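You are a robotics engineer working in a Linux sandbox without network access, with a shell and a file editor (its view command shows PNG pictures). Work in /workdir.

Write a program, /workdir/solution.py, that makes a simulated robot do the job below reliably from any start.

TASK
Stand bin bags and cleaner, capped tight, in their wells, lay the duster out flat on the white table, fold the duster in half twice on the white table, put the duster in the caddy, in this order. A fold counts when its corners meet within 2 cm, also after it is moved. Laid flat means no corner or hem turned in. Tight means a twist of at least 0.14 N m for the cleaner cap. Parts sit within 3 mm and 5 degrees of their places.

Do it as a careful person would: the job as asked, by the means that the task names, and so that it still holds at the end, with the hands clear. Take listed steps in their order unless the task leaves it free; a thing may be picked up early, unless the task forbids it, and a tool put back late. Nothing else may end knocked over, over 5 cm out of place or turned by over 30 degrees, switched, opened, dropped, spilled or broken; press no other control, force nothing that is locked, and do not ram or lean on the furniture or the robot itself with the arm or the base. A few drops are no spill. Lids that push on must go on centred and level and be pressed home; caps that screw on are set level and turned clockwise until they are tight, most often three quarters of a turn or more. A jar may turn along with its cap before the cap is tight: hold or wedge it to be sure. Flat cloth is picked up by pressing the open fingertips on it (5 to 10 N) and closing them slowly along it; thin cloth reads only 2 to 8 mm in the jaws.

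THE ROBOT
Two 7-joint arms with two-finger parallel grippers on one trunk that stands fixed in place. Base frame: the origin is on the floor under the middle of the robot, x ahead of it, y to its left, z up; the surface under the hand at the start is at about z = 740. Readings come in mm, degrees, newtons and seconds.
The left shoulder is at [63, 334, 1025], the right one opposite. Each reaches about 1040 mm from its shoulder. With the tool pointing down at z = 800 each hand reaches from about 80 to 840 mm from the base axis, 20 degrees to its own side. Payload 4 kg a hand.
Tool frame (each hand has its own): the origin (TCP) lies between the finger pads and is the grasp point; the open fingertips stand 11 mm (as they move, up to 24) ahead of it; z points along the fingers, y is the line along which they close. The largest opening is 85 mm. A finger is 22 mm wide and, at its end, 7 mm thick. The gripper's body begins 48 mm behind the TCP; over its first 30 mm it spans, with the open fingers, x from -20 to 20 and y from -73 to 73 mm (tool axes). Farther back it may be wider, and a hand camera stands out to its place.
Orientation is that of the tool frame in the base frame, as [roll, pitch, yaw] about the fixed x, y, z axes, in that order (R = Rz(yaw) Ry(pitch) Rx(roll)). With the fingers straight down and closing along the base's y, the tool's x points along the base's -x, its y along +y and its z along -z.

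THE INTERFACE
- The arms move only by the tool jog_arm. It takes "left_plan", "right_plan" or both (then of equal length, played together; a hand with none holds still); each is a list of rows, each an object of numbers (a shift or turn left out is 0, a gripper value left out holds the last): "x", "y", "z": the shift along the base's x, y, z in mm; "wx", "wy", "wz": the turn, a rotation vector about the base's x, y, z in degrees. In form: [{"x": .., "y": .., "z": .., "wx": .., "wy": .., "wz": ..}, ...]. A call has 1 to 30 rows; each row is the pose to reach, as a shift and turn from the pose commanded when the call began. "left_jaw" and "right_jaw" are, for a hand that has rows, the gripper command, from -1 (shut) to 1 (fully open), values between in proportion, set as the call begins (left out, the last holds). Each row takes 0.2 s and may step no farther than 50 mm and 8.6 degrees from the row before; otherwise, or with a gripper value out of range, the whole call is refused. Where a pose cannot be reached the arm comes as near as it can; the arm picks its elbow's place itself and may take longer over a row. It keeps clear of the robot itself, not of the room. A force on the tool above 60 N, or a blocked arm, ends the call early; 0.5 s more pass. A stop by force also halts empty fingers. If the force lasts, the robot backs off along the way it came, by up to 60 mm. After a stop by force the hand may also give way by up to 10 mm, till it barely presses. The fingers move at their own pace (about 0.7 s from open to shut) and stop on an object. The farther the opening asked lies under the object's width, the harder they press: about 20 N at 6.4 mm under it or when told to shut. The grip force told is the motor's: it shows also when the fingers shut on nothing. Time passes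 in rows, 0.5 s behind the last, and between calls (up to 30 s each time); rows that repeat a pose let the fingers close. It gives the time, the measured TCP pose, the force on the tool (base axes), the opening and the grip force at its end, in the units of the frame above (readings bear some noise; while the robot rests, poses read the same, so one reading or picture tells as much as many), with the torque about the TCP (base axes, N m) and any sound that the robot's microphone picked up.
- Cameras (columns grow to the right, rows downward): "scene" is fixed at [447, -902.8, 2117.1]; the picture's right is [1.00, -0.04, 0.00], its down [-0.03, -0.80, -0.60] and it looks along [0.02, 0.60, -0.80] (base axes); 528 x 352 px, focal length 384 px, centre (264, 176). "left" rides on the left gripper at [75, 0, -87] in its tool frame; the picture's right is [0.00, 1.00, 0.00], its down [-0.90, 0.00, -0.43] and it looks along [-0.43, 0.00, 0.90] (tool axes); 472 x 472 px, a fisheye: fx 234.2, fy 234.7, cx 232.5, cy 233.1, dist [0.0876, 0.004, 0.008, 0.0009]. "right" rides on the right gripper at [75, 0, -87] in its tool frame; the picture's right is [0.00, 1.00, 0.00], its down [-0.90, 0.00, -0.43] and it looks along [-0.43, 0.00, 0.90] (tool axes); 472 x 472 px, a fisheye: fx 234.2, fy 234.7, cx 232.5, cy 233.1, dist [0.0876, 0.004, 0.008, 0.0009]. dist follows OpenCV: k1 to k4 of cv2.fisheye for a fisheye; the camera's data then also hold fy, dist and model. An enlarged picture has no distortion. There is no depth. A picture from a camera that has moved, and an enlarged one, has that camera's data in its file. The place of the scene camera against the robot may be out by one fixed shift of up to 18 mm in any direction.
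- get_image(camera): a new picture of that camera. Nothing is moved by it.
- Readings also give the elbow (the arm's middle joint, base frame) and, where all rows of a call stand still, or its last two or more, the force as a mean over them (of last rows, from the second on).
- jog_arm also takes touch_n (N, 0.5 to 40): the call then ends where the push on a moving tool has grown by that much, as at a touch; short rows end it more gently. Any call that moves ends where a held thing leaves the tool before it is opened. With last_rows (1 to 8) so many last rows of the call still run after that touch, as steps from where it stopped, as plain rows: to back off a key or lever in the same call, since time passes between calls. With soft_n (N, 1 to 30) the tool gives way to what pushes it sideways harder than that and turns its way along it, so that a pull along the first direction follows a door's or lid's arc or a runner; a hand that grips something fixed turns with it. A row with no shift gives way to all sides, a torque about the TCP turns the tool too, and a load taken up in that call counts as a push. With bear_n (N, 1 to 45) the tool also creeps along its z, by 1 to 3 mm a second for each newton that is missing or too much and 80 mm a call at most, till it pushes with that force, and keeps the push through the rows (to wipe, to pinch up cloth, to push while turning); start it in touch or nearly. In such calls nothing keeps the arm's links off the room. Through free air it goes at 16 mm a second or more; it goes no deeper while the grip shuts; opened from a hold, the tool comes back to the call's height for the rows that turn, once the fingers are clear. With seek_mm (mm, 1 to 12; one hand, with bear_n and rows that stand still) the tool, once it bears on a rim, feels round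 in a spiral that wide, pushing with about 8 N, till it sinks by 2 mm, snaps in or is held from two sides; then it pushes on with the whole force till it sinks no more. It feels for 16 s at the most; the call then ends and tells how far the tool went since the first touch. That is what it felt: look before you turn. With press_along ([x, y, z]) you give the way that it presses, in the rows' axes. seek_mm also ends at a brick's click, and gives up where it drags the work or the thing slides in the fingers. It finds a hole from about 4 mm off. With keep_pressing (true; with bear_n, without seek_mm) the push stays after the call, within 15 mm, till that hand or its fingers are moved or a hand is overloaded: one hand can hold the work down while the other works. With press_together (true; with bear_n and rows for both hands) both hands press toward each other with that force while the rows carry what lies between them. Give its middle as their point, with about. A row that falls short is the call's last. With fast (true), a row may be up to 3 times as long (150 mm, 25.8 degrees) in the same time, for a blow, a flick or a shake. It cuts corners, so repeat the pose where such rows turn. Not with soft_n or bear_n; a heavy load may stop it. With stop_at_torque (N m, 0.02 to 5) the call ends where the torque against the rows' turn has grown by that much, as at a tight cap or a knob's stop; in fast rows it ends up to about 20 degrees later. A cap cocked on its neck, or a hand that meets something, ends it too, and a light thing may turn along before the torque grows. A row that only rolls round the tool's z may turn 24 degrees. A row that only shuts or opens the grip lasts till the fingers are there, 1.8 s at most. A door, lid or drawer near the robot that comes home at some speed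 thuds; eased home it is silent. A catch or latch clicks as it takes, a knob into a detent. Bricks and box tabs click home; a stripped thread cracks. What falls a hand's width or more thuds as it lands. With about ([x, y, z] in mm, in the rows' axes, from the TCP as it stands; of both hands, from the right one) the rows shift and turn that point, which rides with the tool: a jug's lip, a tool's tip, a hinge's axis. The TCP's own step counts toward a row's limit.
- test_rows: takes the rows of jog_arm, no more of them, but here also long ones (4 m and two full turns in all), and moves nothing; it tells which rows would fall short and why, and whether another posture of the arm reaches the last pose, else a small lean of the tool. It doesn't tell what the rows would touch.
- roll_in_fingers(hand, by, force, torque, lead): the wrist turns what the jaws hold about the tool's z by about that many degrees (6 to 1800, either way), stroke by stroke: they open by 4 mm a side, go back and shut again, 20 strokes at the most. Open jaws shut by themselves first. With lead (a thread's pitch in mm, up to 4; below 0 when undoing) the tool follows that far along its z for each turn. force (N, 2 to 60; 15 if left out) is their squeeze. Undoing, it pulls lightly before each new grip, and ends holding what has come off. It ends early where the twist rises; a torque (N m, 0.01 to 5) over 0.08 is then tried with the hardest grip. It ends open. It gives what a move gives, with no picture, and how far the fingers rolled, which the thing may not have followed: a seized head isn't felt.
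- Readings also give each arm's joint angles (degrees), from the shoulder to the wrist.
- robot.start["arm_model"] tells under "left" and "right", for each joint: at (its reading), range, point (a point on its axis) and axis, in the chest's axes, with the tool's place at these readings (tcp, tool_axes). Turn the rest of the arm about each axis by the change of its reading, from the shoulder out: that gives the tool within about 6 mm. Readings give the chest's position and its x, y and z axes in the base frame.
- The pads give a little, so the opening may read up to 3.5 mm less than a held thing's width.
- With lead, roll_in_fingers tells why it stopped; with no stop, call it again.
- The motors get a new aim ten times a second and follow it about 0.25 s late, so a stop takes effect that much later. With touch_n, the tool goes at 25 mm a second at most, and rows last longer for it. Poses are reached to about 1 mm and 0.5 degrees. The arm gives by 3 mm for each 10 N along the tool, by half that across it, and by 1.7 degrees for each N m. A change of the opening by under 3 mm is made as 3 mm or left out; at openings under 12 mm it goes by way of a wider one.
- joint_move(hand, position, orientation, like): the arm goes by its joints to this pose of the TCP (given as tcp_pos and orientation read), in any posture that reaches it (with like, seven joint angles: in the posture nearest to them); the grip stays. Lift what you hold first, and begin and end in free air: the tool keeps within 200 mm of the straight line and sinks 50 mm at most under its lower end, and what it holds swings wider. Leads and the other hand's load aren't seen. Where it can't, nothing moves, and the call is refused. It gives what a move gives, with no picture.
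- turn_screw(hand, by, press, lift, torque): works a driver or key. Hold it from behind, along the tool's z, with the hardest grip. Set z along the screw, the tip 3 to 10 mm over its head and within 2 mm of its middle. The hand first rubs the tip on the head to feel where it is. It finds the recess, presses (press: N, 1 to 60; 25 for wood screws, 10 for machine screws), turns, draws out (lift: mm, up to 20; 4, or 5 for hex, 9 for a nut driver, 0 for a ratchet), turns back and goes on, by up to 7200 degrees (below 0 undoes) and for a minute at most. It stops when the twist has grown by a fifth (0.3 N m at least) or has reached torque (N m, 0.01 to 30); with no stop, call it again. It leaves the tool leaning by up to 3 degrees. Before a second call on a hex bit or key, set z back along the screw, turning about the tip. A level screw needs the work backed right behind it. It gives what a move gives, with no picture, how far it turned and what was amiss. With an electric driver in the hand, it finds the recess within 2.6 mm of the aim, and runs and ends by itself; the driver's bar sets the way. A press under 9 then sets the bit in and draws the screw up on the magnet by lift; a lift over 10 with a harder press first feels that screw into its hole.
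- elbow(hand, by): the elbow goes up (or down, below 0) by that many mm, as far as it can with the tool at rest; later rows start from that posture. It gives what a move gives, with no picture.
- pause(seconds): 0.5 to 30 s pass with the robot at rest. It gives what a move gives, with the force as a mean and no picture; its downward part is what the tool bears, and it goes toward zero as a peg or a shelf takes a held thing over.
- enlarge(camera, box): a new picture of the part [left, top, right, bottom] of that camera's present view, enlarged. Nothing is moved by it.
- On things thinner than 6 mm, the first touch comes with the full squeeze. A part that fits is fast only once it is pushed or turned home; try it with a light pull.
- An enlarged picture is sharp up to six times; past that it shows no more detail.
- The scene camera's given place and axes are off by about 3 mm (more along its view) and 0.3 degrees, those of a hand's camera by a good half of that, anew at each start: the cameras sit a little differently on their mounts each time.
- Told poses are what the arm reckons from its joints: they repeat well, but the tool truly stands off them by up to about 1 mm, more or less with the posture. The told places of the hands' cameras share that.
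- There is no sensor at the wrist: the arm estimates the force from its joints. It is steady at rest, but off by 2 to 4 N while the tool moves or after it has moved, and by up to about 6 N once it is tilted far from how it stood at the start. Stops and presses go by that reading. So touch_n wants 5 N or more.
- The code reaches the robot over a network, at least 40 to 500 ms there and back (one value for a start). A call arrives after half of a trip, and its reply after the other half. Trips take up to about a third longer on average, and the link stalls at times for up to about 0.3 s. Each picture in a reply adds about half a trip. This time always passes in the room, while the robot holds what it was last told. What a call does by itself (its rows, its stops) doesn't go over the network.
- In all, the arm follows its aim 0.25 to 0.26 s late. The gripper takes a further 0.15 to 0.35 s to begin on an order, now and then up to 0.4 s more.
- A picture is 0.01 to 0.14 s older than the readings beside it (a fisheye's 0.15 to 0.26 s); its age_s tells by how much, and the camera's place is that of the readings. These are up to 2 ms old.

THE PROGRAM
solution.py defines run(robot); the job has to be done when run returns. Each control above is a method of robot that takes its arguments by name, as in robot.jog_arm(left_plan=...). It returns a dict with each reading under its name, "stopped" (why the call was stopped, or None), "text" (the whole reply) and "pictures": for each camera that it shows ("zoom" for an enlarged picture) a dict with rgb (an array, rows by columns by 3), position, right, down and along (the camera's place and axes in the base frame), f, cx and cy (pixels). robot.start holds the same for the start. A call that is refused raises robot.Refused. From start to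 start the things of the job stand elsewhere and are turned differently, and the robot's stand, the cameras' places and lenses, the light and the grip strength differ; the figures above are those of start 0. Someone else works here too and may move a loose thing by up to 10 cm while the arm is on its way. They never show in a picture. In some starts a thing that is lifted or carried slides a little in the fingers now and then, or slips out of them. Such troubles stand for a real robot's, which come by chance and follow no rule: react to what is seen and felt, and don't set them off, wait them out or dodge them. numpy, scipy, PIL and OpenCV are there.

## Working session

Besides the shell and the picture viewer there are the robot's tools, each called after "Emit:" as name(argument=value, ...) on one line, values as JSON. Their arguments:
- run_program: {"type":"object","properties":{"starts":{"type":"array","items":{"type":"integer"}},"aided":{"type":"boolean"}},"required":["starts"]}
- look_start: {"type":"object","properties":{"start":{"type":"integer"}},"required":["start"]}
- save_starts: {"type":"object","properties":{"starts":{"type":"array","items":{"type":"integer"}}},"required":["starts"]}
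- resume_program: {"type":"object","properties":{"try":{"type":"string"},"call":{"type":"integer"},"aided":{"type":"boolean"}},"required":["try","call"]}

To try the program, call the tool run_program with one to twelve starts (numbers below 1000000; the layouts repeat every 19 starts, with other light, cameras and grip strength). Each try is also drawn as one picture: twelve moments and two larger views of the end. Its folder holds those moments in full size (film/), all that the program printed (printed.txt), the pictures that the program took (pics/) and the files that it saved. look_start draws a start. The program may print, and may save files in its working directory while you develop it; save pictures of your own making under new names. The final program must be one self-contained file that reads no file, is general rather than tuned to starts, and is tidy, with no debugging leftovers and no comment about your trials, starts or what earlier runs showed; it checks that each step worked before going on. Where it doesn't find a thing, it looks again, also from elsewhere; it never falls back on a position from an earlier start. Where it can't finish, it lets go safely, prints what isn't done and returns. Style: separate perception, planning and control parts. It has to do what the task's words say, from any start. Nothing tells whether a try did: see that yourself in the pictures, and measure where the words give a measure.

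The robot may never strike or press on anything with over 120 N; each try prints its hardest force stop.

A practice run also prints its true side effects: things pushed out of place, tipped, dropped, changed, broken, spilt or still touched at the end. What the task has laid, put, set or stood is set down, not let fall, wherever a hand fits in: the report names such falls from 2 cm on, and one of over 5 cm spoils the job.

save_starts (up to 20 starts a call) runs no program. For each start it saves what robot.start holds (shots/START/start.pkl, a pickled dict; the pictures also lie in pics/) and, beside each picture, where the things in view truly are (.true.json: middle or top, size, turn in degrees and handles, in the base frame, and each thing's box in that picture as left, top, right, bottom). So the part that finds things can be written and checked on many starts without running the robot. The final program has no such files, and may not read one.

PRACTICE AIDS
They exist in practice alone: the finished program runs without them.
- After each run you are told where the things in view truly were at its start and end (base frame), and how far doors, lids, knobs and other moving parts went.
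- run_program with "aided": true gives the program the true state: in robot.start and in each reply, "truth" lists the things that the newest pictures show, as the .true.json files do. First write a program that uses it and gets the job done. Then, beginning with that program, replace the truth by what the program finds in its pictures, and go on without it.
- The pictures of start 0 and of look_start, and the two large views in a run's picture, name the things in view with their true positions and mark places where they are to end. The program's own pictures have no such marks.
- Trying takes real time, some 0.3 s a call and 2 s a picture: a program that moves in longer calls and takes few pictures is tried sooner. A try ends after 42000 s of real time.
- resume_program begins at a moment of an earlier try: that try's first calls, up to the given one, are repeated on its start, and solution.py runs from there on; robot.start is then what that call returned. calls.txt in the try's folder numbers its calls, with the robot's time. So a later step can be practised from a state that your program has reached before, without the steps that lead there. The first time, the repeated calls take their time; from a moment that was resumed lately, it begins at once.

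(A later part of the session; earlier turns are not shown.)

```bash
cd /workdir; cat src/i_duster.py
```

```text
# ----------------------------------------------------------------------
# The duster
# ----------------------------------------------------------------------

ROUNDS = 24


class ClothHands:
    """Looks at the duster, pinches it and lets it go."""

    def __init__(self, rig, scene):
        self.rig, self.scene = rig, scene
        self.centre = flat_middle(scene.table, scene.caddy) + vec(60, 280)

    def rest(self, *hands):
        for hand in hands:
            pose = self.rig.pose(hand)
            if norm(pose.point - REST[hand].point) > 20:
                self.rig.insist({hand: pose.at(max(pose.point[2], CLEAR_Z))}, opening=FULLY_OPEN)
                self.rig.unwind(hand, REST[hand])

    def look(self, z=TABLE_Z + 4, distance=400):
        """A sharp view of the whole duster from above its middle."""
        rig, table = self.rig, self.scene.table
        spots = [table.low + spot for spot in vec((200, 650), (250, 950), (250, 300), (400, 650))]
        for _ in range(9):
            hand = "left" if self.centre[1] > table.low[1] + 760 else "right"
            self.rest(other(hand))
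            rig.insist({hand: rig.pose(hand).at(max(rig.point(hand)[2], CLEAR_Z))}, opening=FULLY_OPEN)
            rig.unwind(hand, overhead_pose(hand, at_height(self.centre, z), distance))
            rig.stay([hand], 1)
            outline = ClothView([rig.picture(hand)], (table.low + table.high) / 2, TABLE_SIZE / 2 + 30, z, 2).outline()
            if len(outline) < 100:
                if not spots:
                    break
                self.centre = spots.pop(0)
                continue
            low, high = outline.min(0) - 15, outline.max(0) + 15
            seen_from, self.centre = self.centre, (low + high) / 2
            if norm(self.centre - seen_from) < 80:
                counts = np.ceil((high - low) / 200).astype(int)
                half = (high - low) / counts / 2
                tiles = [rig.close_up(hand, at_height(low + half * (2 * vec(*tile) + 1), z), half + 6)
                         for tile in np.ndindex(*counts)]
                return ClothView([tile for tile in tiles if tile], self.centre, (high - low) / 2, z, 0.7)
        raise Lost("the duster was not found on the table")

    def hover(self, pinches):
        rig = self.rig
        opening = max(pinch.stack.opening for pinch in pinches.values())
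        self.rest(*(hand for hand in HANDS if hand not in pinches))
        ways = {hand: [pinch.start.at(CLEAR_Z), pinch.start.shifted(z=55)] for hand, pinch in pinches.items()}
        if not rig.move(ways, opening=opening, hold=1):
            raise Trouble("the hands did not get over the duster")

    def pinch(self, pinches, force=7):
        """Press the open fingertips on the duster and close them along it, the inner ones staying put."""
        rig = self.rig
        stack = next(iter(pinches.values())).stack
        rig.move({hand: pinch.start for hand, pinch in pinches.items()}, step=20)
        rig.bear(pinches, force)
        for share in (0.66, 0.33, 0):
            width = stack.ridge + (stack.opening - stack.ridge) * share
            self._slide(pinches, width, width if share else 0, force)
        rig.move({hand: rig.pose(hand).shifted(*pinch.inward * 4, 12) for hand, pinch in pinches.items()}, step=12)
        self.check_hold(pinches)

    def _slide(self, pinches, width, opening, force, shares=(0.15, 0.6, 1)):
        goals = {}
        for hand, pinch in pinches.items():
            now, was = self.rig.pose(hand), self.rig.opening(hand)
            fingertips = now.backed(-tips_ahead(was)).point[2] + was / 2 * math.sin(math.radians(now.lean @ pinch.inward))
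            goals[hand] = [now.toward(pinch.pose(width, fingertips), share) for share in shares]
        self.rig.move(goals, opening=opening, bear_n=force, press_along=[0, 0, -1])

    def check_hold(self, hands):
        if min(self.rig.opening(hand) for hand in hands) < 1.8:
            raise Trouble("the duster is not between the fingers")

    def carry(self, ways, step):
        arrived = self.rig.move(ways, step=step, hold=1)
        self.check_hold(ways)
        if not arrived:
            raise Trouble("the duster could not be carried all the way")

    def release(self, outward, stack, opening, force=5):
        """Pin the duster under one finger of each hand while the other one opens `outward`."""
        rig = self.rig
        rig.bear(outward, force)
        pins = {}
        for hand, way in outward.items():
            pose = rig.pose(hand)
            tips = pose.backed(-tips_ahead(0)).point[:2]
            pins[hand] = Pinch(hand, tips - way * rig.opening(hand) / 2, -way, pose.yaw, stack,
                               tilt=pose.lean @ left_of(-way))
        for width in np.linspace(stack.ridge, opening, 4)[1:]:
            self._slide(pins, width, width, force, shares=(0, 0.5, 1))
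        rig.move({hand: rig.pose(hand).shifted(z=15) for hand in outward}, step=8)
        rig.insist({hand: rig.pose(hand).shifted(z=60) for hand in outward}, step=20)

    def slip_out(self, opening, way):
        """Open the left hand a little and draw it level out from under what it held."""
        rig = self.rig
        rig.move({"left": rig.pose("left").shifted(z=7)}, opening=opening, hold=2)
        rig.insist({"left": rig.pose("left").shifted(*way, 7)}, step=9)
        rig.insist({"left": rig.pose("left").shifted(*way * 0.4, 90)})

    def stroke(self, strokes, layers, opening, yaws, turn=0.0, step=14):
        """Press the fingertips on the duster and slide them along, given as {hand: (place, shift)}."""
        rig = self.rig

        def over(hand, share, z):
            place, shift = strokes[hand]
            return tips_pose(hand, at_height(place + shift * share, z), yaws[hand] + turn * share, opening=opening)

        self.rest(*(hand for hand in HANDS if hand not in strokes))
        rig.insist({hand: [rig.pose(hand).at(CLEAR_Z), over(hand, 0, CLEAR_Z), over(hand, 0, TABLE_Z + 55)]
                    for hand in strokes}, opening=opening)
        rig.move({hand: over(hand, 0, TABLE_Z + 3 + 4 * layers) for hand in strokes}, step=10)
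        rig.bear(strokes, 5.5)
        heights = {hand: rig.pose(hand).backed(-tips_ahead(opening)).point[2] for hand in strokes}
        rig.move({hand: [over(hand, share, z) for share in (0.03, 0.25, 0.5, 0.75, 0.97, 1)]
                  for hand, z in heights.items()}, step=step, bear_n=5.5, press_along=[0, 0, -1])
        rig.insist({hand: [rig.pose(hand).shifted(z=rise) for rise in (15, 100)] for hand in strokes}, step=[8, 40])

    def clamp(self, grip, opening, thickness):
        """Bring the left hand level round an overhanging edge and shut it; check that it holds all layers."""
        rig, inward = self.rig, unit(grip.lean)
        around = grip.shifted(*inward * (12 if opening < 70 else 0), -5)
        before = around.shifted(*inward * -62)
        self.rest("right")
        rig.move({"left": [replace(before.shifted(z=130), lean=grip.lean * 0.6), before.shifted(z=60), before]},
                 opening=opening, hold=1)
        if rig.move({"left": around}, step=12, hold=1, touch_n=10):
            rig.move({"left": around.toward(grip, 0.8)}, opening=0.55 * opening, hold=2)
            rig.move({"left": grip}, opening=0, hold=3)
            if thickness[0] < rig.opening("left") < thickness[1]:
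                return
            rig.stay(["left"], 2, opening=0.55 * opening)
        rig.insist({"left": before})
        raise Trouble("the left hand did not close on the duster's overhanging edge")

    def let_go(self):
        """Set down whatever the hands still hold of the duster, and take them away."""
        rig = self.rig
        for hand in HANDS:
            pose = rig.pose(hand)
            if 1 < rig.opening(hand) < 25 and pose.point[2] > TABLE_Z + 60:
                over_caddy = self.scene.caddy.gap(pose.point) < 40
                rig.move({hand: pose.at(TABLE_Z + (85 if over_caddy else 50))}, step=25)
        for hand in HANDS:
            if rig.opening(hand) < 25:
                rig.stay([hand], 2, opening=50)
        self.rest(*HANDS)


class Folding:
    """Lays the duster out flat, folds it twice and puts it in the caddy's tray."""

    def __init__(self, rig, scene):
        self.rig, self.scene = rig, scene
        self.hands = ClothHands(rig, scene)
        self.chance = np.random.default_rng(0)

    def fold_and_stow(self, tries=4):
        """Do all of it, and begin anew with laying out as long as a step fails."""
        for left in reversed(range(tries)):
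            try:
                strip = self.fold_first(self.smooth(self.lay_flat()))
                self.put_in_tray(self.fold_second(strip))
                self.hands.rest(*HANDS)
                return
            except Trouble as trouble:
                print(f"Trouble: {trouble}.")
                self.hands.let_go()
                if not left or isinstance(trouble, Lost):
                    raise

    # Laying out

    def lay_flat(self):
        """Shake the duster out till it lies flat where it can be folded; return its corners."""
        table, caddy = self.scene.table, self.scene.caddy
        middle = flat_middle(table, caddy)
        area = stalls = 0
        for _ in range(ROUNDS):
            view = self.hands.look()
            corners = view.flat_corners()
            if corners is not None and self._foldable(corners, middle):
                return corners
            stalls = stalls + 1 if abs(view.area - area) < 0.02 * DUSTER_SIDE ** 2 else 0
            area, least_turn = view.area, (0, 0, 45, 0, 45, 180)[stalls % 6]
            try:
                if spread := plan_spread(view.hem_runs(), table, caddy, self.chance, least_turn):
                    self._spread(spread, middle)
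                elif trail := plan_trail(view, table, caddy, self.chance):
                    self._trail(*trail, middle)
                elif pinch := tray_pinch(view, caddy):
                    self._fetch(pinch, middle)
                else:
                    raise Trouble("no edge of the duster is within reach")
            except Trouble as trouble:
                print(f"Trouble: {trouble}.")
                self.hands.let_go()
        raise Trouble("the duster did not come to lie flat")

    def _foldable(self, corners, middle):
        return (norm(corners.mean(0) - middle) < 40 and abs(heading(corners[1] - corners[0])) < 12
                and self.scene.caddy.gap(corners).min() > 25 and self.scene.table.holds(corners, 4).all())

    def _spread(self, spread, middle):
        hands = self.hands
        hands.hover(spread.pinches)
        hands.pinch(spread.pinches)
        hands.carry(spread.ways(middle), step=[30] + [40] * 5 + [25] * 4)
        hands.centre = middle
        hands.release({hand: vec(-spread.side, 0) for hand in HANDS}, SINGLE, 60)

    def _trail(self, pinch, turn, middle):
        hands = self.hands
        hands.hover({"left": pinch})
        hands.pinch({"left": pinch})
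        hands.carry({"left": trail_way(pinch, turn, middle)}, step=[30, 45, 45, 30, 25])
        hands.centre = middle + vec(-20, 70)
        hands.release({"left": -direction(heading(pinch.inward) + turn)}, SINGLE, 60)

    def _fetch(self, pinch, middle):
        hands = self.hands
        hands.hover({"right": pinch})
        hands.pinch({"right": pinch})
        hands.carry({"right": fetch_way(pinch, middle)}, step=25)
        hands.centre = middle
        hands.let_go()

    def smooth(self, corners):
        """Pull the flat duster taut from corner to corner; return where its corners then are."""
        for strokes in smoothing_strokes(corners):
            yaws = {hand: yaw_closing_along(hand, place, left_of(shift)) for hand, (place, shift) in strokes.items()}
            self.hands.stroke(strokes, 1, 20, yaws, step=3)
        corners = self.hands.look().flat_corners(least_area=0.93)
        if corners is None:
            raise Trouble("the duster does not lie flat after smoothing")
        return corners

    # Folding

    def fold_first(self, corners):
        """Lift the duster by its middle line and lay it down double; return the strip that this makes."""
        hands, pinches = self.hands, ridge_pinches(corners)
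        edge = strip_edge(self.scene.table, self.scene.caddy)
        hands.hover(pinches)
        hands.pinch(pinches)
        hands.carry(ridge_ways(pinches, edge), step=[25, 25] + [18] * 6)
        hands.centre = edge - vec(DUSTER_SIDE / 4, 0)
        hands.release({hand: vec(-1, 0) for hand in HANDS}, RIDGE, 50)
        return self.inspect(2, TABLE_Z)

    def fold_second(self, strip):
        """Take the strip's left end at the table's edge and turn it over onto the right one."""
        hands = self.hands
        strip = self._draw_to_left_edge(strip)
        grip, *arch = flip_way(strip, self.scene.table)
        hands.clamp(grip, 60, (3.6, 12))
        hands.carry({"left": arch}, step=25)
        hands.centre = strip.middle - strip.left * DUSTER_SIDE / 4
        hands.slip_out(26, unit(arch[-1].lean) * -47)
        return self.inspect(4, TABLE_Z)

    def _draw_to_left_edge(self, strip):
        hands = self.hands
        for _ in range(4):
            shift = vec(0, self.scene.table.high[1] + OVERHANG - strip.corner(1, 1)[1])
            if abs(shift[1]) < 6:
                return strip
            place = strip.middle + strip.left * (88 if shift[1] > 0 else -60)
            hands.stroke({"left": (place, shift)}, 2, 70, {"left": 270.0})
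            hands.centre = strip.middle + shift
            strip = self.inspect(2, TABLE_Z)
        raise Trouble("the duster did not slide to the table's left edge")

    def inspect(self, layers, floor_z):
        return Folded(self.hands.look(floor_z + 4 * layers, 400 if layers == 2 else 300))

    # Into the tray

    def put_in_tray(self, pack):
        """Take the pack by its four corners at the table's edge and lay it in the tray."""
        hands, scene = self.hands, self.scene
        scene.locate_caddy()
        pack = self._slide_to_near_edge(self._turn_round(pack))
        place = vec(scene.table.low[0] - 17, pack.corner(-1, 1)[1] - 36)
        hands.clamp(clamp_pose(at_height(place, TABLE_Z + 9), 68), 76, (7.3, 20))
        hands.carry({"left": tray_way(place, scene.caddy)}, step=[20] * 4 + [35, 20] + [15] * 5)
        hands.centre = scene.caddy.tray
        hands.slip_out(36, unit(self.rig.pose("left").lean) * -52)
        return self.inspect(4, CADDY_FLOOR_Z)

    def _turn_round(self, pack):
        """Turn the pack half round on the table, so that its open corner comes to the near left."""
        goal = overhang_place(self.scene.table) + vec(0, -DUSTER_SIDE / 4)
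        goal[0] = max(self.scene.table.low[0] + 125, 400)
        self.hands.stroke({"left": (pack.middle, goal - pack.middle)}, 4, 70, {"left": 270.0}, turn=-180 - pack.skew)
        self.hands.centre = goal
        return self.inspect(4, TABLE_Z)

    def _slide_to_near_edge(self, pack):
        hands = self.hands
        goal = overhang_place(self.scene.table) + pack.size * vec(0.5, -0.5)
        depth = pack.size[0]
        for _ in range(4):
            shift = goal - pack.middle - vec(pack.size[0] - depth, 0) / 2
            if abs(shift[0]) < 7 and abs(shift[1]) < 20 and abs(pack.skew) < 6:
                return pack
            hands.stroke({"left": (pack.middle, shift)}, 4, 60, {"left": 180.0}, turn=-pack.skew)
            hands.centre = goal
            pack = self.inspect(4, TABLE_Z)
        raise Trouble("the folded duster did not slide to the table's near edge")
```

```bash
cd /workdir; cat src/a_geometry.py src/c_cloth_vision.py src/j_job.py
```

```text
"""Pack the cleaning caddy: bin bags, capped cleaner, and the duster laid out and folded twice.

Parts: geometry, perception (pictures to places), planning (places to poses),
control (poses to robot calls) and the job itself.  Lengths are mm, angles degrees.
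"""
import math
from dataclasses import dataclass, field, replace
from functools import cached_property
from itertools import product

import cv2
import numpy as np
from scipy import ndimage, optimize, signal
from scipy.spatial.transform import Rotation

# ======================================================================
# Geometry
# ======================================================================

HANDS = ("left", "right")
TABLE_Z = 740.0
TABLE_SIZE = np.array([580.0, 1200.0])
FINGERS_DOWN = np.diag([-1.0, 1.0, -1.0])


def vec(*values):
    return np.array(values, float)


def at_height(point, z):
    return vec(point[0], point[1], z)


def norm(v):
    return float(np.linalg.norm(v))


def unit(v):
    return np.asarray(v, float) / max(norm(v), 1e-9)


def heading(v):
    return math.degrees(math.atan2(v[1], v[0]))


def direction(angle):
    return vec(math.cos(math.radians(angle)), math.sin(math.radians(angle)))


def wrap(angle, period=360.0):
    return (angle + period / 2) % period - period / 2


def cross2(a, b):
    return a[0] * b[1] - a[1] * b[0]


def left_of(v):
    return vec(-v[1], v[0])


def turn_matrix(rotvec):
    return Rotation.from_rotvec(rotvec, degrees=True).as_matrix()


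def turn_between(start, end):
    return Rotation.from_matrix(end @ start.T).as_rotvec(degrees=True)


@dataclass
class Pose:
    """A tool pose: fingers down, turned by `yaw`, their tips then swung out by `lean` (x, y)."""
    point: np.ndarray
    yaw: float
    lean: np.ndarray = field(default_factory=lambda: np.zeros(2))

    @property
    def axes(self):
        swing = turn_matrix([self.lean[1], -self.lean[0], 0.0])
        return swing @ turn_matrix([0.0, 0.0, self.yaw]) @ FINGERS_DOWN

    def shifted(self, x=0.0, y=0.0, z=0.0):
        return replace(self, point=self.point + vec(x, y, z))

    def at(self, z):
        return replace(self, point=at_height(self.point, z))

    def backed(self, distance):
        return replace(self, point=self.point - self.axes[:, 2] * distance)

    def toward(self, other, share):
        return Pose(self.point + (other.point - self.point) * share,
                    self.yaw + (other.yaw - self.yaw) * share,
                    self.lean + (other.lean - self.lean) * share)

    @staticmethod
    def from_axes(point, axes, yaw_near):
        along = axes[:, 2]
        lean = unit(along[:2]) * math.degrees(math.acos(np.clip(-along[2], -1, 1)))
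        level = turn_matrix([-lean[1], lean[0], 0.0]) @ axes
        return Pose(point, yaw_near + wrap(heading(level[:, 1]) - 90 - yaw_near), lean)


class Camera:
    """Projection of one picture, pinhole or fisheye."""

    def __init__(self, data):
        self.rgb = data.get("rgb")
        self.position = np.asarray(data["position"], float)
        self.axes = np.array([data["right"], data["down"], data["along"]], float)
        self.focal = vec(data["f"], data.get("fy", data["f"]))
        self.centre = vec(data["cx"], data["cy"])
        self.dist = np.asarray(data["dist"], float) if data.get("model") == "fisheye" else None

    def _fisheye_radius(self, angle):
        return angle * (1 + sum(k * angle ** (2 * i + 2) for i, k in enumerate(self.dist)))

    def project(self, points):
        local = (np.asarray(points, float) - self.position) @ self.axes.T
        if self.dist is None:
            scale = 1 / np.maximum(local[..., 2], 1e-6)
        else:
            radius = np.hypot(local[..., 0], local[..., 1]) + 1e-9
            scale = self._fisheye_radius(np.arctan2(radius, local[..., 2])) / radius
        return self.centre + self.focal * local[..., :2] * scale[..., None] + PIXEL_SHIFT

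    def rays(self, pixels):
        flat = (np.asarray(pixels, float) - PIXEL_SHIFT - self.centre) / self.focal
        depth = np.ones(flat.shape[:-1])
        if self.dist is not None:
            radius = np.linalg.norm(flat, axis=-1) + 1e-9
            angles = np.linspace(0, 1.5, 600)
            angle = np.interp(radius, self._fisheye_radius(angles), angles)
            flat, depth = flat * (np.sin(angle) / radius)[..., None], np.cos(angle)
        rays = np.concatenate([flat, depth[..., None]], -1) @ self.axes
        return rays / np.linalg.norm(rays, axis=-1, keepdims=True)

    def slide(self, point, z):
        """The place at height z that lies on the same line of sight as `point`."""
        ray = np.asarray(point, float) - self.position
        return self.position + ray * ((z - self.position[2]) / ray[..., 2:3])


PIXEL_SHIFT = -0.5


# ----------------------------------------------------------------------
# The duster
# ----------------------------------------------------------------------

DUSTER_SIDE = 292.0
RUN_STEP = 2.0


@dataclass
class Corner:
    """A corner of the duster: its tip, the headings of its two hems and how clearly it shows."""
    tip: np.ndarray
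    hems: tuple
    score: float

    @property
    def inward(self):
        return unit(direction(self.hems[0]) + direction(self.hems[1]))


class Folded:
    """The folded duster, taken as a rectangle whose sides run about ahead and about to the left."""

    def __init__(self, view):
        self.view, self.outline = view, view.outline()
        self.skew = wrap(cv2.minAreaRect(self.outline.astype(np.float32))[2], 90)
        self.ahead, self.left = direction(self.skew), direction(self.skew + 90)
        self.size = vec(np.ptp(self.outline @ self.ahead), np.ptp(self.outline @ self.left))
        self.middle = np.mean([self.corner(*signs) for signs in product((1, -1), repeat=2)], axis=0)

    def corner(self, far, left):
        """Where the far (1) or near (-1) side and the left (1) or right (-1) side meet."""
        x, y = self.outline @ self.ahead * far, self.outline @ self.left * left
        behind, within = x.max() - x, y.max() - y
        across = x[(behind < 40) & (within > 15) & (within < 60)]
        along = y[(within < 40) & (behind > 15) & (behind < 70)]
        return (self.ahead * far * np.median(np.append(across, x.max()))
                + self.left * left * np.median(np.append(along, y.max())))

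    def tips(self, far, left):
        """The tips of the layers that show at that corner."""
        return self.view.corner_tips(self.corner(far, left), self.ahead * far + self.left * left)


class ClothView(TopView):
    """The duster's green, its dark hem and its outline in a top view."""

    def __init__(self, cameras, centre, half, z, step):
        super().__init__(cameras, centre, half, z, step)
        red, green, blue = np.moveaxis(self.blur(self.rgb, 0.7), -1, 0)
        tint = (green - np.maximum(red, blue)) / (green + 8)
        self.green = (tint > 0.13) & (red > blue - 0.12 * green) & self.seen
        self.green = self.morph(self.green, cv2.MORPH_OPEN, 3)
        around = self.morph(green, cv2.MORPH_CLOSE, 9)
        darkness = (around - green) / (around + 4)
        greyness = np.clip((0.42 - tint) / 0.2, 0, 1)
        near_green = self.morph(self.green, cv2.MORPH_DILATE, 13)
        self.hem = np.clip((darkness - 0.12) / 0.25, 0, 1) * greyness * near_green * self.seen
        self.mask = largest_patch(self.morph(self.green | (self.hem > 0.5), cv2.MORPH_CLOSE, 5))

    @property
    def area(self):
        return self.mask.sum() * self.step ** 2

    def outline(self):
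        return resampled(self.outline_of(self.mask), RUN_STEP)

    @cached_property
    def corners(self):
        """The places where two hems end in a right angle round green cloth, the clearest first."""
        seeds = self.place(np.argwhere((self.hem > 0.4) & self.morph(self.mask, cv2.MORPH_DILATE, 7)))
        if not len(seeds):
            return []
        headings = np.arange(0, 360, 6)
        spokes = np.array([direction(a) for a in headings])

        def along(image, radii):
            return self.sample(image, seeds[:, None, None] + spokes[None, :, None] * radii[:, None])

        hem = self.blur(self.morph(self.hem, cv2.MORPH_DILATE, 2), 0.6)
        stretches = along(hem, np.linspace(3, 19, 9)).reshape(len(seeds), -1, 3, 3).mean(-1)
        arm = 0.5 * (stretches.min(-1) + stretches.mean(-1))
        onward = np.roll(along(hem, np.linspace(6, 14, 4)).mean(-1), len(headings) // 2, axis=1)
        fill = along(self.green & (self.hem < 0.3), np.linspace(8, 16, 3)).mean(-1)
        best = np.full(len(seeds), -1.0)
        best_hems = np.zeros((len(seeds), 2))
        for gap in range(10, 21):
            inside = np.mean([np.roll(fill, -k, axis=1) for k in range(4, gap - 3)], axis=0)
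            score = (np.minimum(arm, np.roll(arm, -gap, axis=1)) * inside
                     - 0.5 * np.maximum(onward, np.roll(onward, -gap, axis=1))
                     - 0.25 * ((gap - 15) / 5) ** 2)
            first = score.argmax(1)
            better = score.max(1) > best
            best[better] = score.max(1)[better]
            best_hems[better] = np.stack([headings[first], headings[first] + 6 * gap], 1)[better]
        found = []
        for i in np.argsort(-best):
            if best[i] < 0.5:
                break
            if all(norm(seeds[i] - other.tip[:2]) > 6 for other in found):
                found.append(Corner(at_height(seeds[i], self.z), tuple(best_hems[i]), float(best[i])))
        return found

    def corners_near(self, place, inward, reach):
        """The tips of the clear corners within `reach` of the place that open toward `inward`."""
        return [corner.tip[:2] for corner in self.corners
                if norm(corner.tip[:2] - place[:2]) < reach and corner.inward @ unit(inward) > 0.8]

    def flat_corners(self, least_area=0.96):
        """The four corners, anticlockwise from the near right one, if the duster lies flat; else None."""
        outline = self.outline()
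        if self.area < least_area * DUSTER_SIDE ** 2 or sum(map(len, self.hem_runs())) < 0.94 * len(outline):
            return None
        turn = wrap(cv2.minAreaRect(outline.astype(np.float32))[2], 90)
        corners = []
        for inward in (direction(turn + angle) for angle in (45, 135, -135, -45)):
            corners += self.corners_near(outline[np.argmin(outline @ inward)], inward, 10)[:1]
        sides = np.linalg.norm(np.roll(corners, 1, axis=0) - corners, axis=-1)
        return np.array(corners) if len(corners) == 4 and np.abs(sides - DUSTER_SIDE).max() < 14 else None

    def corner_tips(self, near, outward):
        """Of the corners stacked near there: the uppermost one's tip, and the tips that stand out most."""
        faces = self.morph(self.green & (self.hem < 0.3) & self.mask, cv2.MORPH_OPEN, 2.5)
        tips = []
        for region, turn in ((largest_patch(faces), 0), (faces, -28), (faces, 0), (faces, 28)):
            places = self.place(np.argwhere(region))
            nearness = np.maximum(np.linalg.norm(places - near, axis=1) - 55, 0)
            reach = places @ direction(heading(outward) + turn) - 2 * nearness
            tips.append(places[reach > reach.max() - 0.7].mean(0) + unit(outward) * 4)
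        return np.array(tips)

    def hem_runs(self):
        """The stretches of hem that lie on the outline without a kink, each with the cloth on its left."""
        outline = self.outline()
        if len(outline) < 60:
            return []
        outline = ndimage.gaussian_filter1d(outline, 1.5, axis=0, mode="wrap")
        ahead, behind = np.roll(outline, -6, axis=0) - outline, outline - np.roll(outline, 6, axis=0)
        bend = np.abs(np.arctan2(cross2(behind.T, ahead.T), (behind * ahead).sum(1)))
        kink = (bend > math.radians(38)) & (bend == ndimage.maximum_filter1d(bend, 9, mode="wrap"))
        dark = self.sample(self.morph(self.hem, cv2.MORPH_DILATE, 7), outline)
        hem = ndimage.median_filter(dark, 7, mode="wrap") > 0.4
        breaks = np.flatnonzero(kink | ~hem)
        if not len(breaks):
            return []
        twice = np.vstack([outline, outline])
        ends = np.append(breaks[1:], breaks[0] + len(outline))
        return sorted((twice[start:end + 1] for start, end in zip(breaks, ends) if end - start > 15),
                      key=len, reverse=True)


def resampled(loop, step):
    """The closed line, anticlockwise, with its points `step` apart."""
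    if len(loop) < 3:
        return loop
    if cv2.contourArea(loop.astype(np.float32), oriented=True) < 0:
        loop = loop[::-1]
    loop = ndimage.gaussian_filter1d(loop, 1.5, axis=0, mode="wrap")
    loop = np.vstack([loop, loop[:1]])
    lengths = np.append(0, np.cumsum(np.linalg.norm(np.diff(loop, axis=0), axis=1)))
    return np.column_stack([np.interp(np.arange(0, lengths[-1], step), lengths, part) for part in loop.T])


# ======================================================================
# The job
# ======================================================================

def look_round(rig, scene):
    for hand in HANDS:
        rig.unwind(hand, REST[hand])
    scene.locate_table()
    scene.locate_caddy()
    scene.calibrate_camera()
    scene.survey([ROLL, BOTTLE, CAP])


def run(robot):
    rig = Rig(robot)
    scene = Scene(rig)
    stowing = Stowing(rig, scene)
    steps = {
        "find the things": lambda: look_round(rig, scene),
        "stand the bin bags in their well": lambda: stowing.persist(stowing.stand_in_well, ROLL, SMALL_WELL),
        "cap the cleaner tight": lambda: stowing.persist(stowing.cap_cleaner),
        "stand the cleaner in its well": lambda: stowing.persist(stowing.stand_in_well, CAPPED, LARGE_WELL),
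        "lay the duster out, fold it twice and put it in the caddy": lambda: Folding(rig, scene).fold_and_stow(),
    }
    for done, (name, step) in enumerate(steps.items()):
        try:
            step()
        except Trouble as trouble:
            print(f"Stopped, since {trouble}. Not done: {'; '.join(list(steps)[done:])}.")
            return
        print(f"Done: {name}.")
```

```bash
cd /workdir; cat src/f_cloth_planning.py src/g_control.py
```

```text
# ----------------------------------------------------------------------
# Pinches on the duster
# ----------------------------------------------------------------------

@dataclass(frozen=True)
class Stack:
    """How so many layers are pinched.

    The inner finger presses on them `bite` in from their edge.  The outer one, lower by `drop`,
    sweeps the edge in till it stands between the pads as a ridge about `ridge` wide.
    """
    layers: int
    bite: float
    drop: float
    ridge: float

    @property
    def opening(self):
        return self.bite + 8

    @property
    def top(self):
        return TABLE_Z + 2 + 4 * self.layers


SINGLE, DOUBLE, HEAP = Stack(1, 44, 0, 6), Stack(2, 54, 4, 10), Stack(6, 44, 0, 10)
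CORNER_INSET = 22.0


@dataclass(frozen=True)
class Pinch:
    """A hand's pinch with its inner finger on `pin`; `inward` points from the outer finger to it."""
    hand: str
    pin: np.ndarray
    inward: np.ndarray
    yaw: float
    stack: Stack = SINGLE
    tilt: float = 0.0
    centred: bool = False

    @staticmethod
    def on_edge(hand, edge, inward, yaw=None, stack=SINGLE):
        yaw = yaw_closing_along(hand, edge, inward) if yaw is None else yaw
        return Pinch(hand, edge + inward * stack.bite, inward, yaw, stack)

    def pose(self, opening, z):
        """The pose at that opening, with the inner fingertip on the pin at the height z."""
        lean = math.asin(min(self.stack.drop / (opening + 7), 0.38))
        to_middle = np.append(self.inward * math.cos(lean), math.sin(lean)) * -opening / 2 * (not self.centred)
        return Pose(at_height(self.pin, z) + to_middle, self.yaw,
                    self.inward * math.degrees(lean) + left_of(self.inward) * self.tilt).backed(tips_ahead(opening))

    @property
    def start(self):
        return self.pose(self.stack.opening, self.stack.top)

    def possible(self, table, caddy, most_strain=6):
        return (table.holds(self.pin - self.inward * self.stack.bite, 6)
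                and abs(self.yaw - easy_yaw(self.hand, self.pin)) < 160
                and clearance(self.start, self.stack.opening, {}, caddy) > 4
                and strain(self.hand, self.start) <= most_strain)


def flat_middle(table, caddy):
    """Where the duster is laid out: beside the caddy and as near as both hands work well."""
    return vec(max(table.low[0] + 20, 310), caddy.middle[1] + CADDY_SIZE[1] / 2 + 50) + DUSTER_SIDE / 2


def hem_point(run, distance):
    """The point so far along a line that has the cloth on its left, and the way into the cloth."""
    index = round(distance / RUN_STEP)
    inward = left_of(unit(run[min(index + 7, len(run) - 1)] - run[max(index - 7, 0)]))
    return run[index] + inward * 2, inward


def run_length(run):
    return (len(run) - 1) * RUN_STEP


@dataclass
class Spread:
    """Two pinches on one hem, `span` apart along it; the cloth is to trail toward `side` * x."""
    pinches: dict
    span: float
    side: int

    @property
    def chord(self):
        return self.pinches["left"].pin - self.pinches["right"].pin

    @property
    def turn(self):
        return wrap(90 - heading(self.chord))

    def end_yaw(self, hand):
        pinch = self.pinches[hand]
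        return pinch.yaw + self.turn + wrap(heading(vec(self.side, 0)) - heading(pinch.inward) - self.turn)

    def spare_room(self, middle):
        """The gap between the hands where they are nearest; none if a wrist would come to its end."""
        room = min(norm(self.chord), self.span)
        for hand, way in zip(HANDS, (1, -1)):
            if abs(self.end_yaw(hand) - easy_yaw(hand, middle + vec(-100, way * 100))) > 160:
                return 0.0
            room -= 55 if direction(self.end_yaw(hand) + 180)[1] * way > 0 else 100
        return room

    def ways(self, middle):
        """Lift the duster till it hangs from the taut hem, then lay it down, drawing it along."""
        bite = SINGLE.bite
        end = middle + vec(self.side * (bite - DUSTER_SIDE / 2), (DUSTER_SIDE - 2 * CORNER_INSET - self.span) / 4)
        start = (self.pinches["left"].pin + self.pinches["right"].pin) / 2
        hung = end + vec(self.side * (DUSTER_SIDE + 38), 0)
        ways = {}
        for hand, way in zip(HANDS, (1, -1)):
            yaw, end_yaw = self.pinches[hand].yaw, self.end_yaw(hand)
            ways[hand] = []
            for share, height in ((0, 70), (0.2, 170), (0.4, 240), (0.6, 290), (0.8, 330), (1, 330)):
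                width = norm(self.chord) + (self.span - 3 - norm(self.chord)) * share
                aside = direction(heading(self.chord) + self.turn * share) * way * width / 2
                tips = at_height(start + (hung - start) * share + aside, TABLE_Z + height)
                ways[hand].append(tips_pose(hand, tips, yaw + (end_yaw - yaw) * share))
            for to_go, height in ((DUSTER_SIDE + 38, 286), (DUSTER_SIDE - 50, 248), (76, 36), (0, 10)):
                tips = at_height(end + vec(self.side * to_go, 0) + aside, TABLE_Z + height)
                ways[hand].append(tips_pose(hand, tips, end_yaw))
        return ways


def plan_spread(runs, table, caddy, chance, least_turn):
    """The widest two-handed hold on a hem that has to turn by `least_turn`; None if none is wide enough."""
    middle = flat_middle(table, caddy)
    best, best_worth = None, 0.0
    for run in runs:
        luck = chance.uniform(0, 25)
        for insets in product(CORNER_INSET + 2 + vec(0, 25, 50, 80), repeat=2):
            span = run_length(run) - sum(insets)
            if span < 125 or span > DUSTER_SIDE - 30 or span + luck < best_worth:
                continue
            ends = [hem_point(run, insets[0]), hem_point(run, run_length(run) - insets[1])]
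            for side, *flips in product((1, -1), (0, 180, -180), (0, 180, -180)):
                spread = Spread({hand: Pinch.on_edge(hand, *end, yaw_closing_along(hand, *end) + flip)
                                 for hand, end, flip in zip(HANDS, ends[::side], flips)}, span, side)
                room = spread.spare_room(middle)
                worth = span + luck - abs(spread.turn) / 6 - max(60 - room, 0) / 4
                if (worth > best_worth and room > 15 and least_turn <= abs(spread.turn) < 95
                        and all(pinch.possible(table, caddy) for pinch in spread.pinches.values())):
                    best, best_worth = spread, worth
    return best


def plan_trail(view, table, caddy, chance):
    """A left-handed pinch, at a corner if there is one, and the yaw at which the cloth trails from it."""
    options = []
    for run in view.hem_runs():
        length = run_length(run)
        for tip, distance, aslant in ((run[0], CORNER_INSET, 45), (run[-1], length - CORNER_INSET, -45)):
            edge, inward = hem_point(run, distance)
            at_corner = view.corners_near(tip, direction(heading(inward) - aslant), 10)
            options.append((min(length, 120) + 100 * bool(at_corner), edge, inward, aslant, SINGLE))
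    outline = view.outline()
    for distance in np.arange(20, run_length(outline) - 20, 40):
        edge, inward = hem_point(outline, distance)
        options.append((norm(edge - outline.mean(0)) / 4, edge, inward, 0, DOUBLE))
    for _, edge, inward, aslant, stack in sorted(options, key=lambda option: chance.uniform(0, 70) - option[0]):
        turn = wrap(-90 + aslant - heading(inward))
        pinch = Pinch.on_edge("left", edge, inward, yaw_closing_along("left", edge, inward, turn), stack)
        if pinch.possible(table, caddy, most_strain=15):
            return pinch, turn
    return None


def trail_way(pinch, turn, middle):
    """Lift the duster till it hangs free, then lay it down, drawing it away from the caddy."""
    x = middle[0] - 20
    stops = [(x, middle[1] + 60, 330), (x, middle[1] - 110, 420), (x, middle[1] + 140, 90), (x, middle[1] + 230, 10)]
    return ([tips_pose("left", at_height(pinch.pin, TABLE_Z + 110), pinch.yaw)]
            + [tips_pose("left", vec(x, y, TABLE_Z + height), pinch.yaw + turn) for x, y, height in stops])


def tray_pinch(view, caddy):
    """A right-handed pinch on the duster where it lies in the tray; None if it does not lie there."""
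    places = view.place(np.argwhere(view.morph(view.mask, cv2.MORPH_ERODE, 36)))
    distances = np.linalg.norm(places - caddy.place(0, 62), axis=1)
    if not len(places) or distances.min() > 58:
        return None
    across = -left_of(caddy.to_tray)
    return Pinch("right", places[distances.argmin()], across, heading(across) + 270, HEAP, centred=True)


def fetch_way(pinch, middle):
    """Lift the duster out of the tray till it hangs free, and lay it on the table."""
    stops = [(pinch.pin, 340), (middle + vec(-60, -30), 340), (middle + vec(-60, -30), 200), (middle, 25)]
    return [tips_pose("right", at_height(place, TABLE_Z + height), pinch.yaw) for place, height in stops]


# ----------------------------------------------------------------------
# Ways of the two folds and into the tray
# ----------------------------------------------------------------------

RIDGE = Stack(1, 36, 0, 6)
DRAPE_LEAN = 50.0
OVERHANG = 30.0
END_SKEW = 28.0
FLIP_OVERSHOOT = vec(0.0, 0.0)
PULLED_DIAGONALS = (422.0, 444.0)


def smoothing_strokes(corners):
    """Pairs of strokes, {hand: (place, shift)}, that pull the flat duster taut along each diagonal.

    The second pair pulls a little more.  That shifts the upper half to the right in the first fold,
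    and so gives the lower half some of the length that it needs to go round it in the second one.
    """
    pairs = []
    for left, right, length in zip((2, 3), (0, 1), PULLED_DIAGONALS):
        diagonal = corners[left] - corners[right]
        out, pull = unit(diagonal), np.clip(length - norm(diagonal), 6, 40) / 2
        pairs.append({"left": (corners[left] - out * 36, out * pull), "right": (corners[right] + out * 36, -out * pull)})
    return pairs


def ridge_pinches(corners):
    """Pinches on both ends of the flat duster's middle line."""
    ends = {"left": (corners[2] + corners[3]) / 2, "right": (corners[0] + corners[1]) / 2}
    left = unit(ends["left"] - ends["right"])
    return {hand: Pinch(hand, ends[hand] - side * left * 12, -left_of(left), heading(left) + 90 + 90 * side,
                        RIDGE, centred=True)
            for hand, side in zip(HANDS, (1, -1))}


def strip_edge(table, caddy):
    """Where the middle of the open edge, the far one, is to lie after the first fold."""
    return vec(max(table.low[0] + 175, 560), flat_middle(table, caddy)[1] + 40)


def ridge_ways(pinches, edge):
    """Lift the middle line till both halves hang together, then lay them down with their ends at `edge`."""
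    start = (pinches["left"].pin + pinches["right"].pin) / 2
    chord = pinches["left"].pin - pinches["right"].pin
    turn = wrap(90 - heading(chord))
    ways = {}
    for (hand, pinch), side in zip(pinches.items(), (1, -1)):
        lifted = pinch.pin + (edge - start) * vec(0, 0.4)
        ways[hand] = [tips_pose(hand, at_height(lifted, TABLE_Z + 160), pinch.yaw)]
        for along, height, lean in ((54, 150, 1), (54, 128, 1), (4, 105, 1), (-46, 75, 0.8), (-86, 40, 0.6),
                                    (-116, 12, 0.5), (-126, 10, 0)):
            tips = at_height(edge + vec(along, side * norm(chord) / 2), TABLE_Z + height)
            ways[hand].append(tips_pose(hand, tips, pinch.yaw + turn, (lean * DRAPE_LEAN, 0)))
    return ways


def end_pose(tips, left, pitch):
    """The left hand holding the strip's end flat; at a pitch over 0 its fingers point to the right."""
    yaw = heading(left) + 90
    swing = turn_matrix(np.append(left_of(left), 0) * pitch) @ turn_matrix(np.append(left, 0) * -END_SKEW)
    return Pose.from_axes(tips, swing @ Pose(tips, yaw).axes, yaw).backed(tips_ahead(0))


def flip_way(strip, table):
    """From the grip on the strip's overhanging left end, an arch that turns this end over onto the right one."""
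    corner = strip.corner(1, 1)
    start = vec((corner - strip.ahead * 52)[0], table.high[1] + 7, TABLE_Z + 5)
    depth, bite = np.array([strip.ahead, strip.left]) @ (corner - start[:2]) - FLIP_OVERSHOOT
    goal = at_height(strip.corner(1, -1) - strip.ahead * depth + strip.left * bite, TABLE_Z + 29)
    way = []
    for share in np.linspace(0, 1, 13):
        gone = (share + 1 - math.cos(math.pi * share)) / 3
        tips = start + (goal - start) * gone + vec(0, 0, 95 * math.sin(math.pi * share))
        way.append(end_pose(tips, strip.left, 58 - 118 * ramp(share, 0, 0.85)))
    return way


def overhang_place(table):
    """Where the folded duster's open corner stands out over the table's near edge, for the left hand."""
    return vec(table.low[0] - OVERHANG, min(table.high[1] - 25, 515))


CLAMP_HEADING = -75.0


def clamp_pose(tips, lean, turn=0.0, roll=0.0):
    """The left hand, reaching in from the left with one finger over the other till it is rolled."""
    way = CLAMP_HEADING + turn
    return Pose(tips, way + 270 + roll, direction(way) * lean).backed(tips_ahead(0))


def tray_way(clamped, caddy):
    """Lift the duster by its corners till it hangs, take it over the tray and lay it down, drawing it along."""
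    way = [clamp_pose(at_height(clamped + vec(x, y), TABLE_Z + height), lean, roll=roll)
           for x, y, height, lean, roll in ((3, 0, 30, 66, 8), (22, -8, 80, 60, 27), (50, -25, 130, 54, 44),
                                            (80, -45, 225, 48, 55))]
    turn = heading(caddy.to_tray) - 100
    ahead, left = direction(turn), direction(turn + 90)
    end = caddy.tray - ahead * 60 + left * 22
    return way + [clamp_pose(at_height(end + ahead * x + left * y, TABLE_Z + height), lean, turn, roll)
                  for x, y, height, lean, roll in ((115, -48, 225, 48, 55), (115, -48, 170, 48, 55),
                                                   (98, -38, 138, 48, 50), (68, -22, 106, 48, 41),
                                                   (38, -10, 78, 53, 27), (12, -2, 52, 55, 11), (0, 0, 38, 55, 0))]


# ======================================================================
# Control
# ======================================================================

FULLY_OPEN = 85.0
MOST_ROWS = 30


class Trouble(Exception):
    """A step did not work; the message says what was seen or felt."""


class Lost(Trouble):
    """A thing shows in none of the looks for it."""


class Rig:
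    """The robot's two hands and their cameras, moved and aimed in the base frame."""

    def __init__(self, robot):
        self.robot = robot
        self.reading = dict(robot.start)
        self.lenses = {}
        self.gains = {}
        self.camera_error = {hand: np.zeros(3) for hand in HANDS}

    def call(self, name, **arguments):
        try:
            reply = getattr(self.robot, name)(**arguments)
        except self.robot.Refused as refusal:
            raise Trouble(f"the robot refused {name} ({refusal})") from refusal
        self.reading.update(reply)
        return reply

    # Readings

    def point(self, hand):
        return vec(*self.reading[hand + "_tcp_pos"])

    def axes(self, hand):
        return Rotation.from_euler("xyz", self.reading[hand + "_orientation"], degrees=True).as_matrix()

    def pose(self, hand):
        last_joint = self.reading[hand + "_joint angles"][6] * (-1 if hand == "left" else 1)
        return Pose.from_axes(self.point(hand), self.axes(hand), easy_yaw(hand, self.point(hand)) + last_joint)

    def opening(self, hand):
        return self.reading[hand + "_opening"]

    def force(self, hand):
        return vec(*self.reading[hand + "_wrist_force"])

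    def twist(self, hand):
        return self.reading[hand + "_ft_torque"][2]

    # Moves

    @staticmethod
    def _jaws(hands, opening):
        if opening is None:
            return {}
        return {hand + "_jaw": float(np.clip(2 * opening / FULLY_OPEN - 1, -1, 1)) for hand in hands}

    @staticmethod
    def _row(base, pose):
        values = (*(pose.point - base.point), *turn_between(base.axes, pose.axes))
        return {key: round(float(value), 3) for key, value in zip(("x", "y", "z", "wx", "wy", "wz"), values)}

    def move(self, goals, step=45.0, opening=None, hold=0, **options):
        """Take each hand through its goals, `step` mm a row; tell whether nothing cut the move short."""
        goals = {hand: way if isinstance(way, list) else [way] for hand, way in goals.items()}
        legs = max(len(way) for way in goals.values())
        rows = plan_rows({hand: self.pose(hand) for hand in goals}, goals, np.broadcast_to(step, legs))
        rows = {hand: poses + poses[-1:] * hold for hand, poses in rows.items()}
        for first in range(0, max(map(len, rows.values())) - 1, MOST_ROWS):
            plans = {hand + "_plan": [self._row(poses[first], pose)
                                      for pose in poses[first + 1:first + 1 + MOST_ROWS]]
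                     for hand, poses in rows.items()}
            reply = self.call("jog_arm", **plans, **self._jaws(goals, opening), **options)
            if reply["stopped"] or "out of reach" in reply["text"]:
                return False
        return True

    def insist(self, goals, **options):
        """Move, and go on if cloth that slides off the fingers has ended the call."""
        return self.move(goals, **options) or self.move(goals, **options)

    def aim(self, hand, pose):
        """Go to the pose, and correct what is left of the arm's error."""
        pose = within_reach(hand, pose)
        for _ in range(3):
            self.move({hand: pose})
            if norm(self.point(hand) - pose.point) < 0.4 and norm(turn_between(self.axes(hand), pose.axes)) < 0.25:
                return

    def travel(self, hand, pose, height, **options):
        """Go to the pose by way of at least that height."""
        now = self.pose(hand)
        return self.move({hand: [now.at(max(now.point[2], height)), pose.at(max(pose.point[2], height)), pose]},
                         **options)

    def stay(self, hands, rows, opening=None, **options):
        plans = {hand + "_plan": [{"z": 0.0}] * rows for hand in hands}
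        return self.call("jog_arm", **plans, **self._jaws(hands, opening), **options)

    def bear(self, hands, force):
        """Creep down till each hand presses with about that force and sinks no more."""
        for _ in range(6):
            heights = {hand: self.point(hand)[2] for hand in hands}
            self.stay(hands, 4, bear_n=force, press_along=[0, 0, -1])
            if all(self.force(hand)[2] > force - 3 and self.point(hand)[2] > z - 1.5 for hand, z in heights.items()):
                return

    def roll(self, hand, angle, **options):
        """Turn the hand about the upright, anticlockwise seen from above."""
        steps = math.ceil(abs(angle) / (10 if options else 20))
        rows = [{"wz": angle * (step + 1) / steps} for step in range(steps)]
        return self.call("jog_arm", **{hand + "_plan": rows + rows[-1:]}, **options)

    def unwind(self, hand, pose):
        """Go to the pose: by the joints, with the elbow up and the wrist untwisted, or else straight."""
        side = -1 if hand == "left" else 1
        like = [side * heading(outward(hand, pose.point)), 20, 0, 85, 0, 75,
                side * (pose.yaw - easy_yaw(hand, pose.point))]
        orientation = Rotation.from_matrix(pose.axes).as_euler("xyz", degrees=True)
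        try:
            self.call("joint_move", hand=hand, position=pose.point.tolist(), orientation=orientation.tolist(),
                      like=[float(angle) for angle in like])
        except Trouble:
            self.move({hand: pose})

    # Pictures

    def picture(self, hand):
        data = self.call("get_image", camera=hand)["pictures"][hand]
        to_tool = self.axes(hand).T
        self.lenses[hand] = (data, to_tool @ (data["position"] - self.point(hand)),
                             {key: to_tool @ data[key] for key in ("right", "down", "along")})
        if hand not in self.gains:
            self.gains[hand] = colour_gains(data["rgb"])
        return self._camera(hand, data)

    def _camera(self, hand, data):
        return Camera({**data, "rgb": data["rgb"] * self.gains[hand],
                       "position": data["position"] - self.axes(hand) @ self.camera_error[hand]})

    def close_up(self, hand, centre, half):
        """An enlarged picture of the level square round `centre`; None if that is out of view."""
        if hand not in self.lenses:
            self.picture(hand)
        data, mount, axes = self.lenses[hand]
        tool = self.axes(hand)
        lens = Camera({**data, "position": self.point(hand) + tool @ mount,
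                       **{key: tool @ axis for key, axis in axes.items()}})
        square = vec((1, 1, 0), (1, -1, 0), (-1, 1, 0), (-1, -1, 0), (1, 0, 0), (-1, 0, 0), (0, 1, 0), (0, -1, 0))
        pixels = lens.project(centre + square * np.append(np.broadcast_to(half, 2), 0))
        size = vec(*lens.rgb.shape[1::-1])
        low, high = np.clip(pixels.min(0), 20, size - 20), np.clip(pixels.max(0), 20, size - 20)
        if (high - low).min() < 12:
            return None
        box = [int(low[0]), int(low[1]), math.ceil(high[0]), math.ceil(high[1])]
        return self.enlarged(hand, box)

    def enlarged(self, hand, box):
        if hand not in self.lenses:
            self.picture(hand)
        return self._camera(hand, self.call("enlarge", camera=hand, box=box)["pictures"]["zoom"])
```

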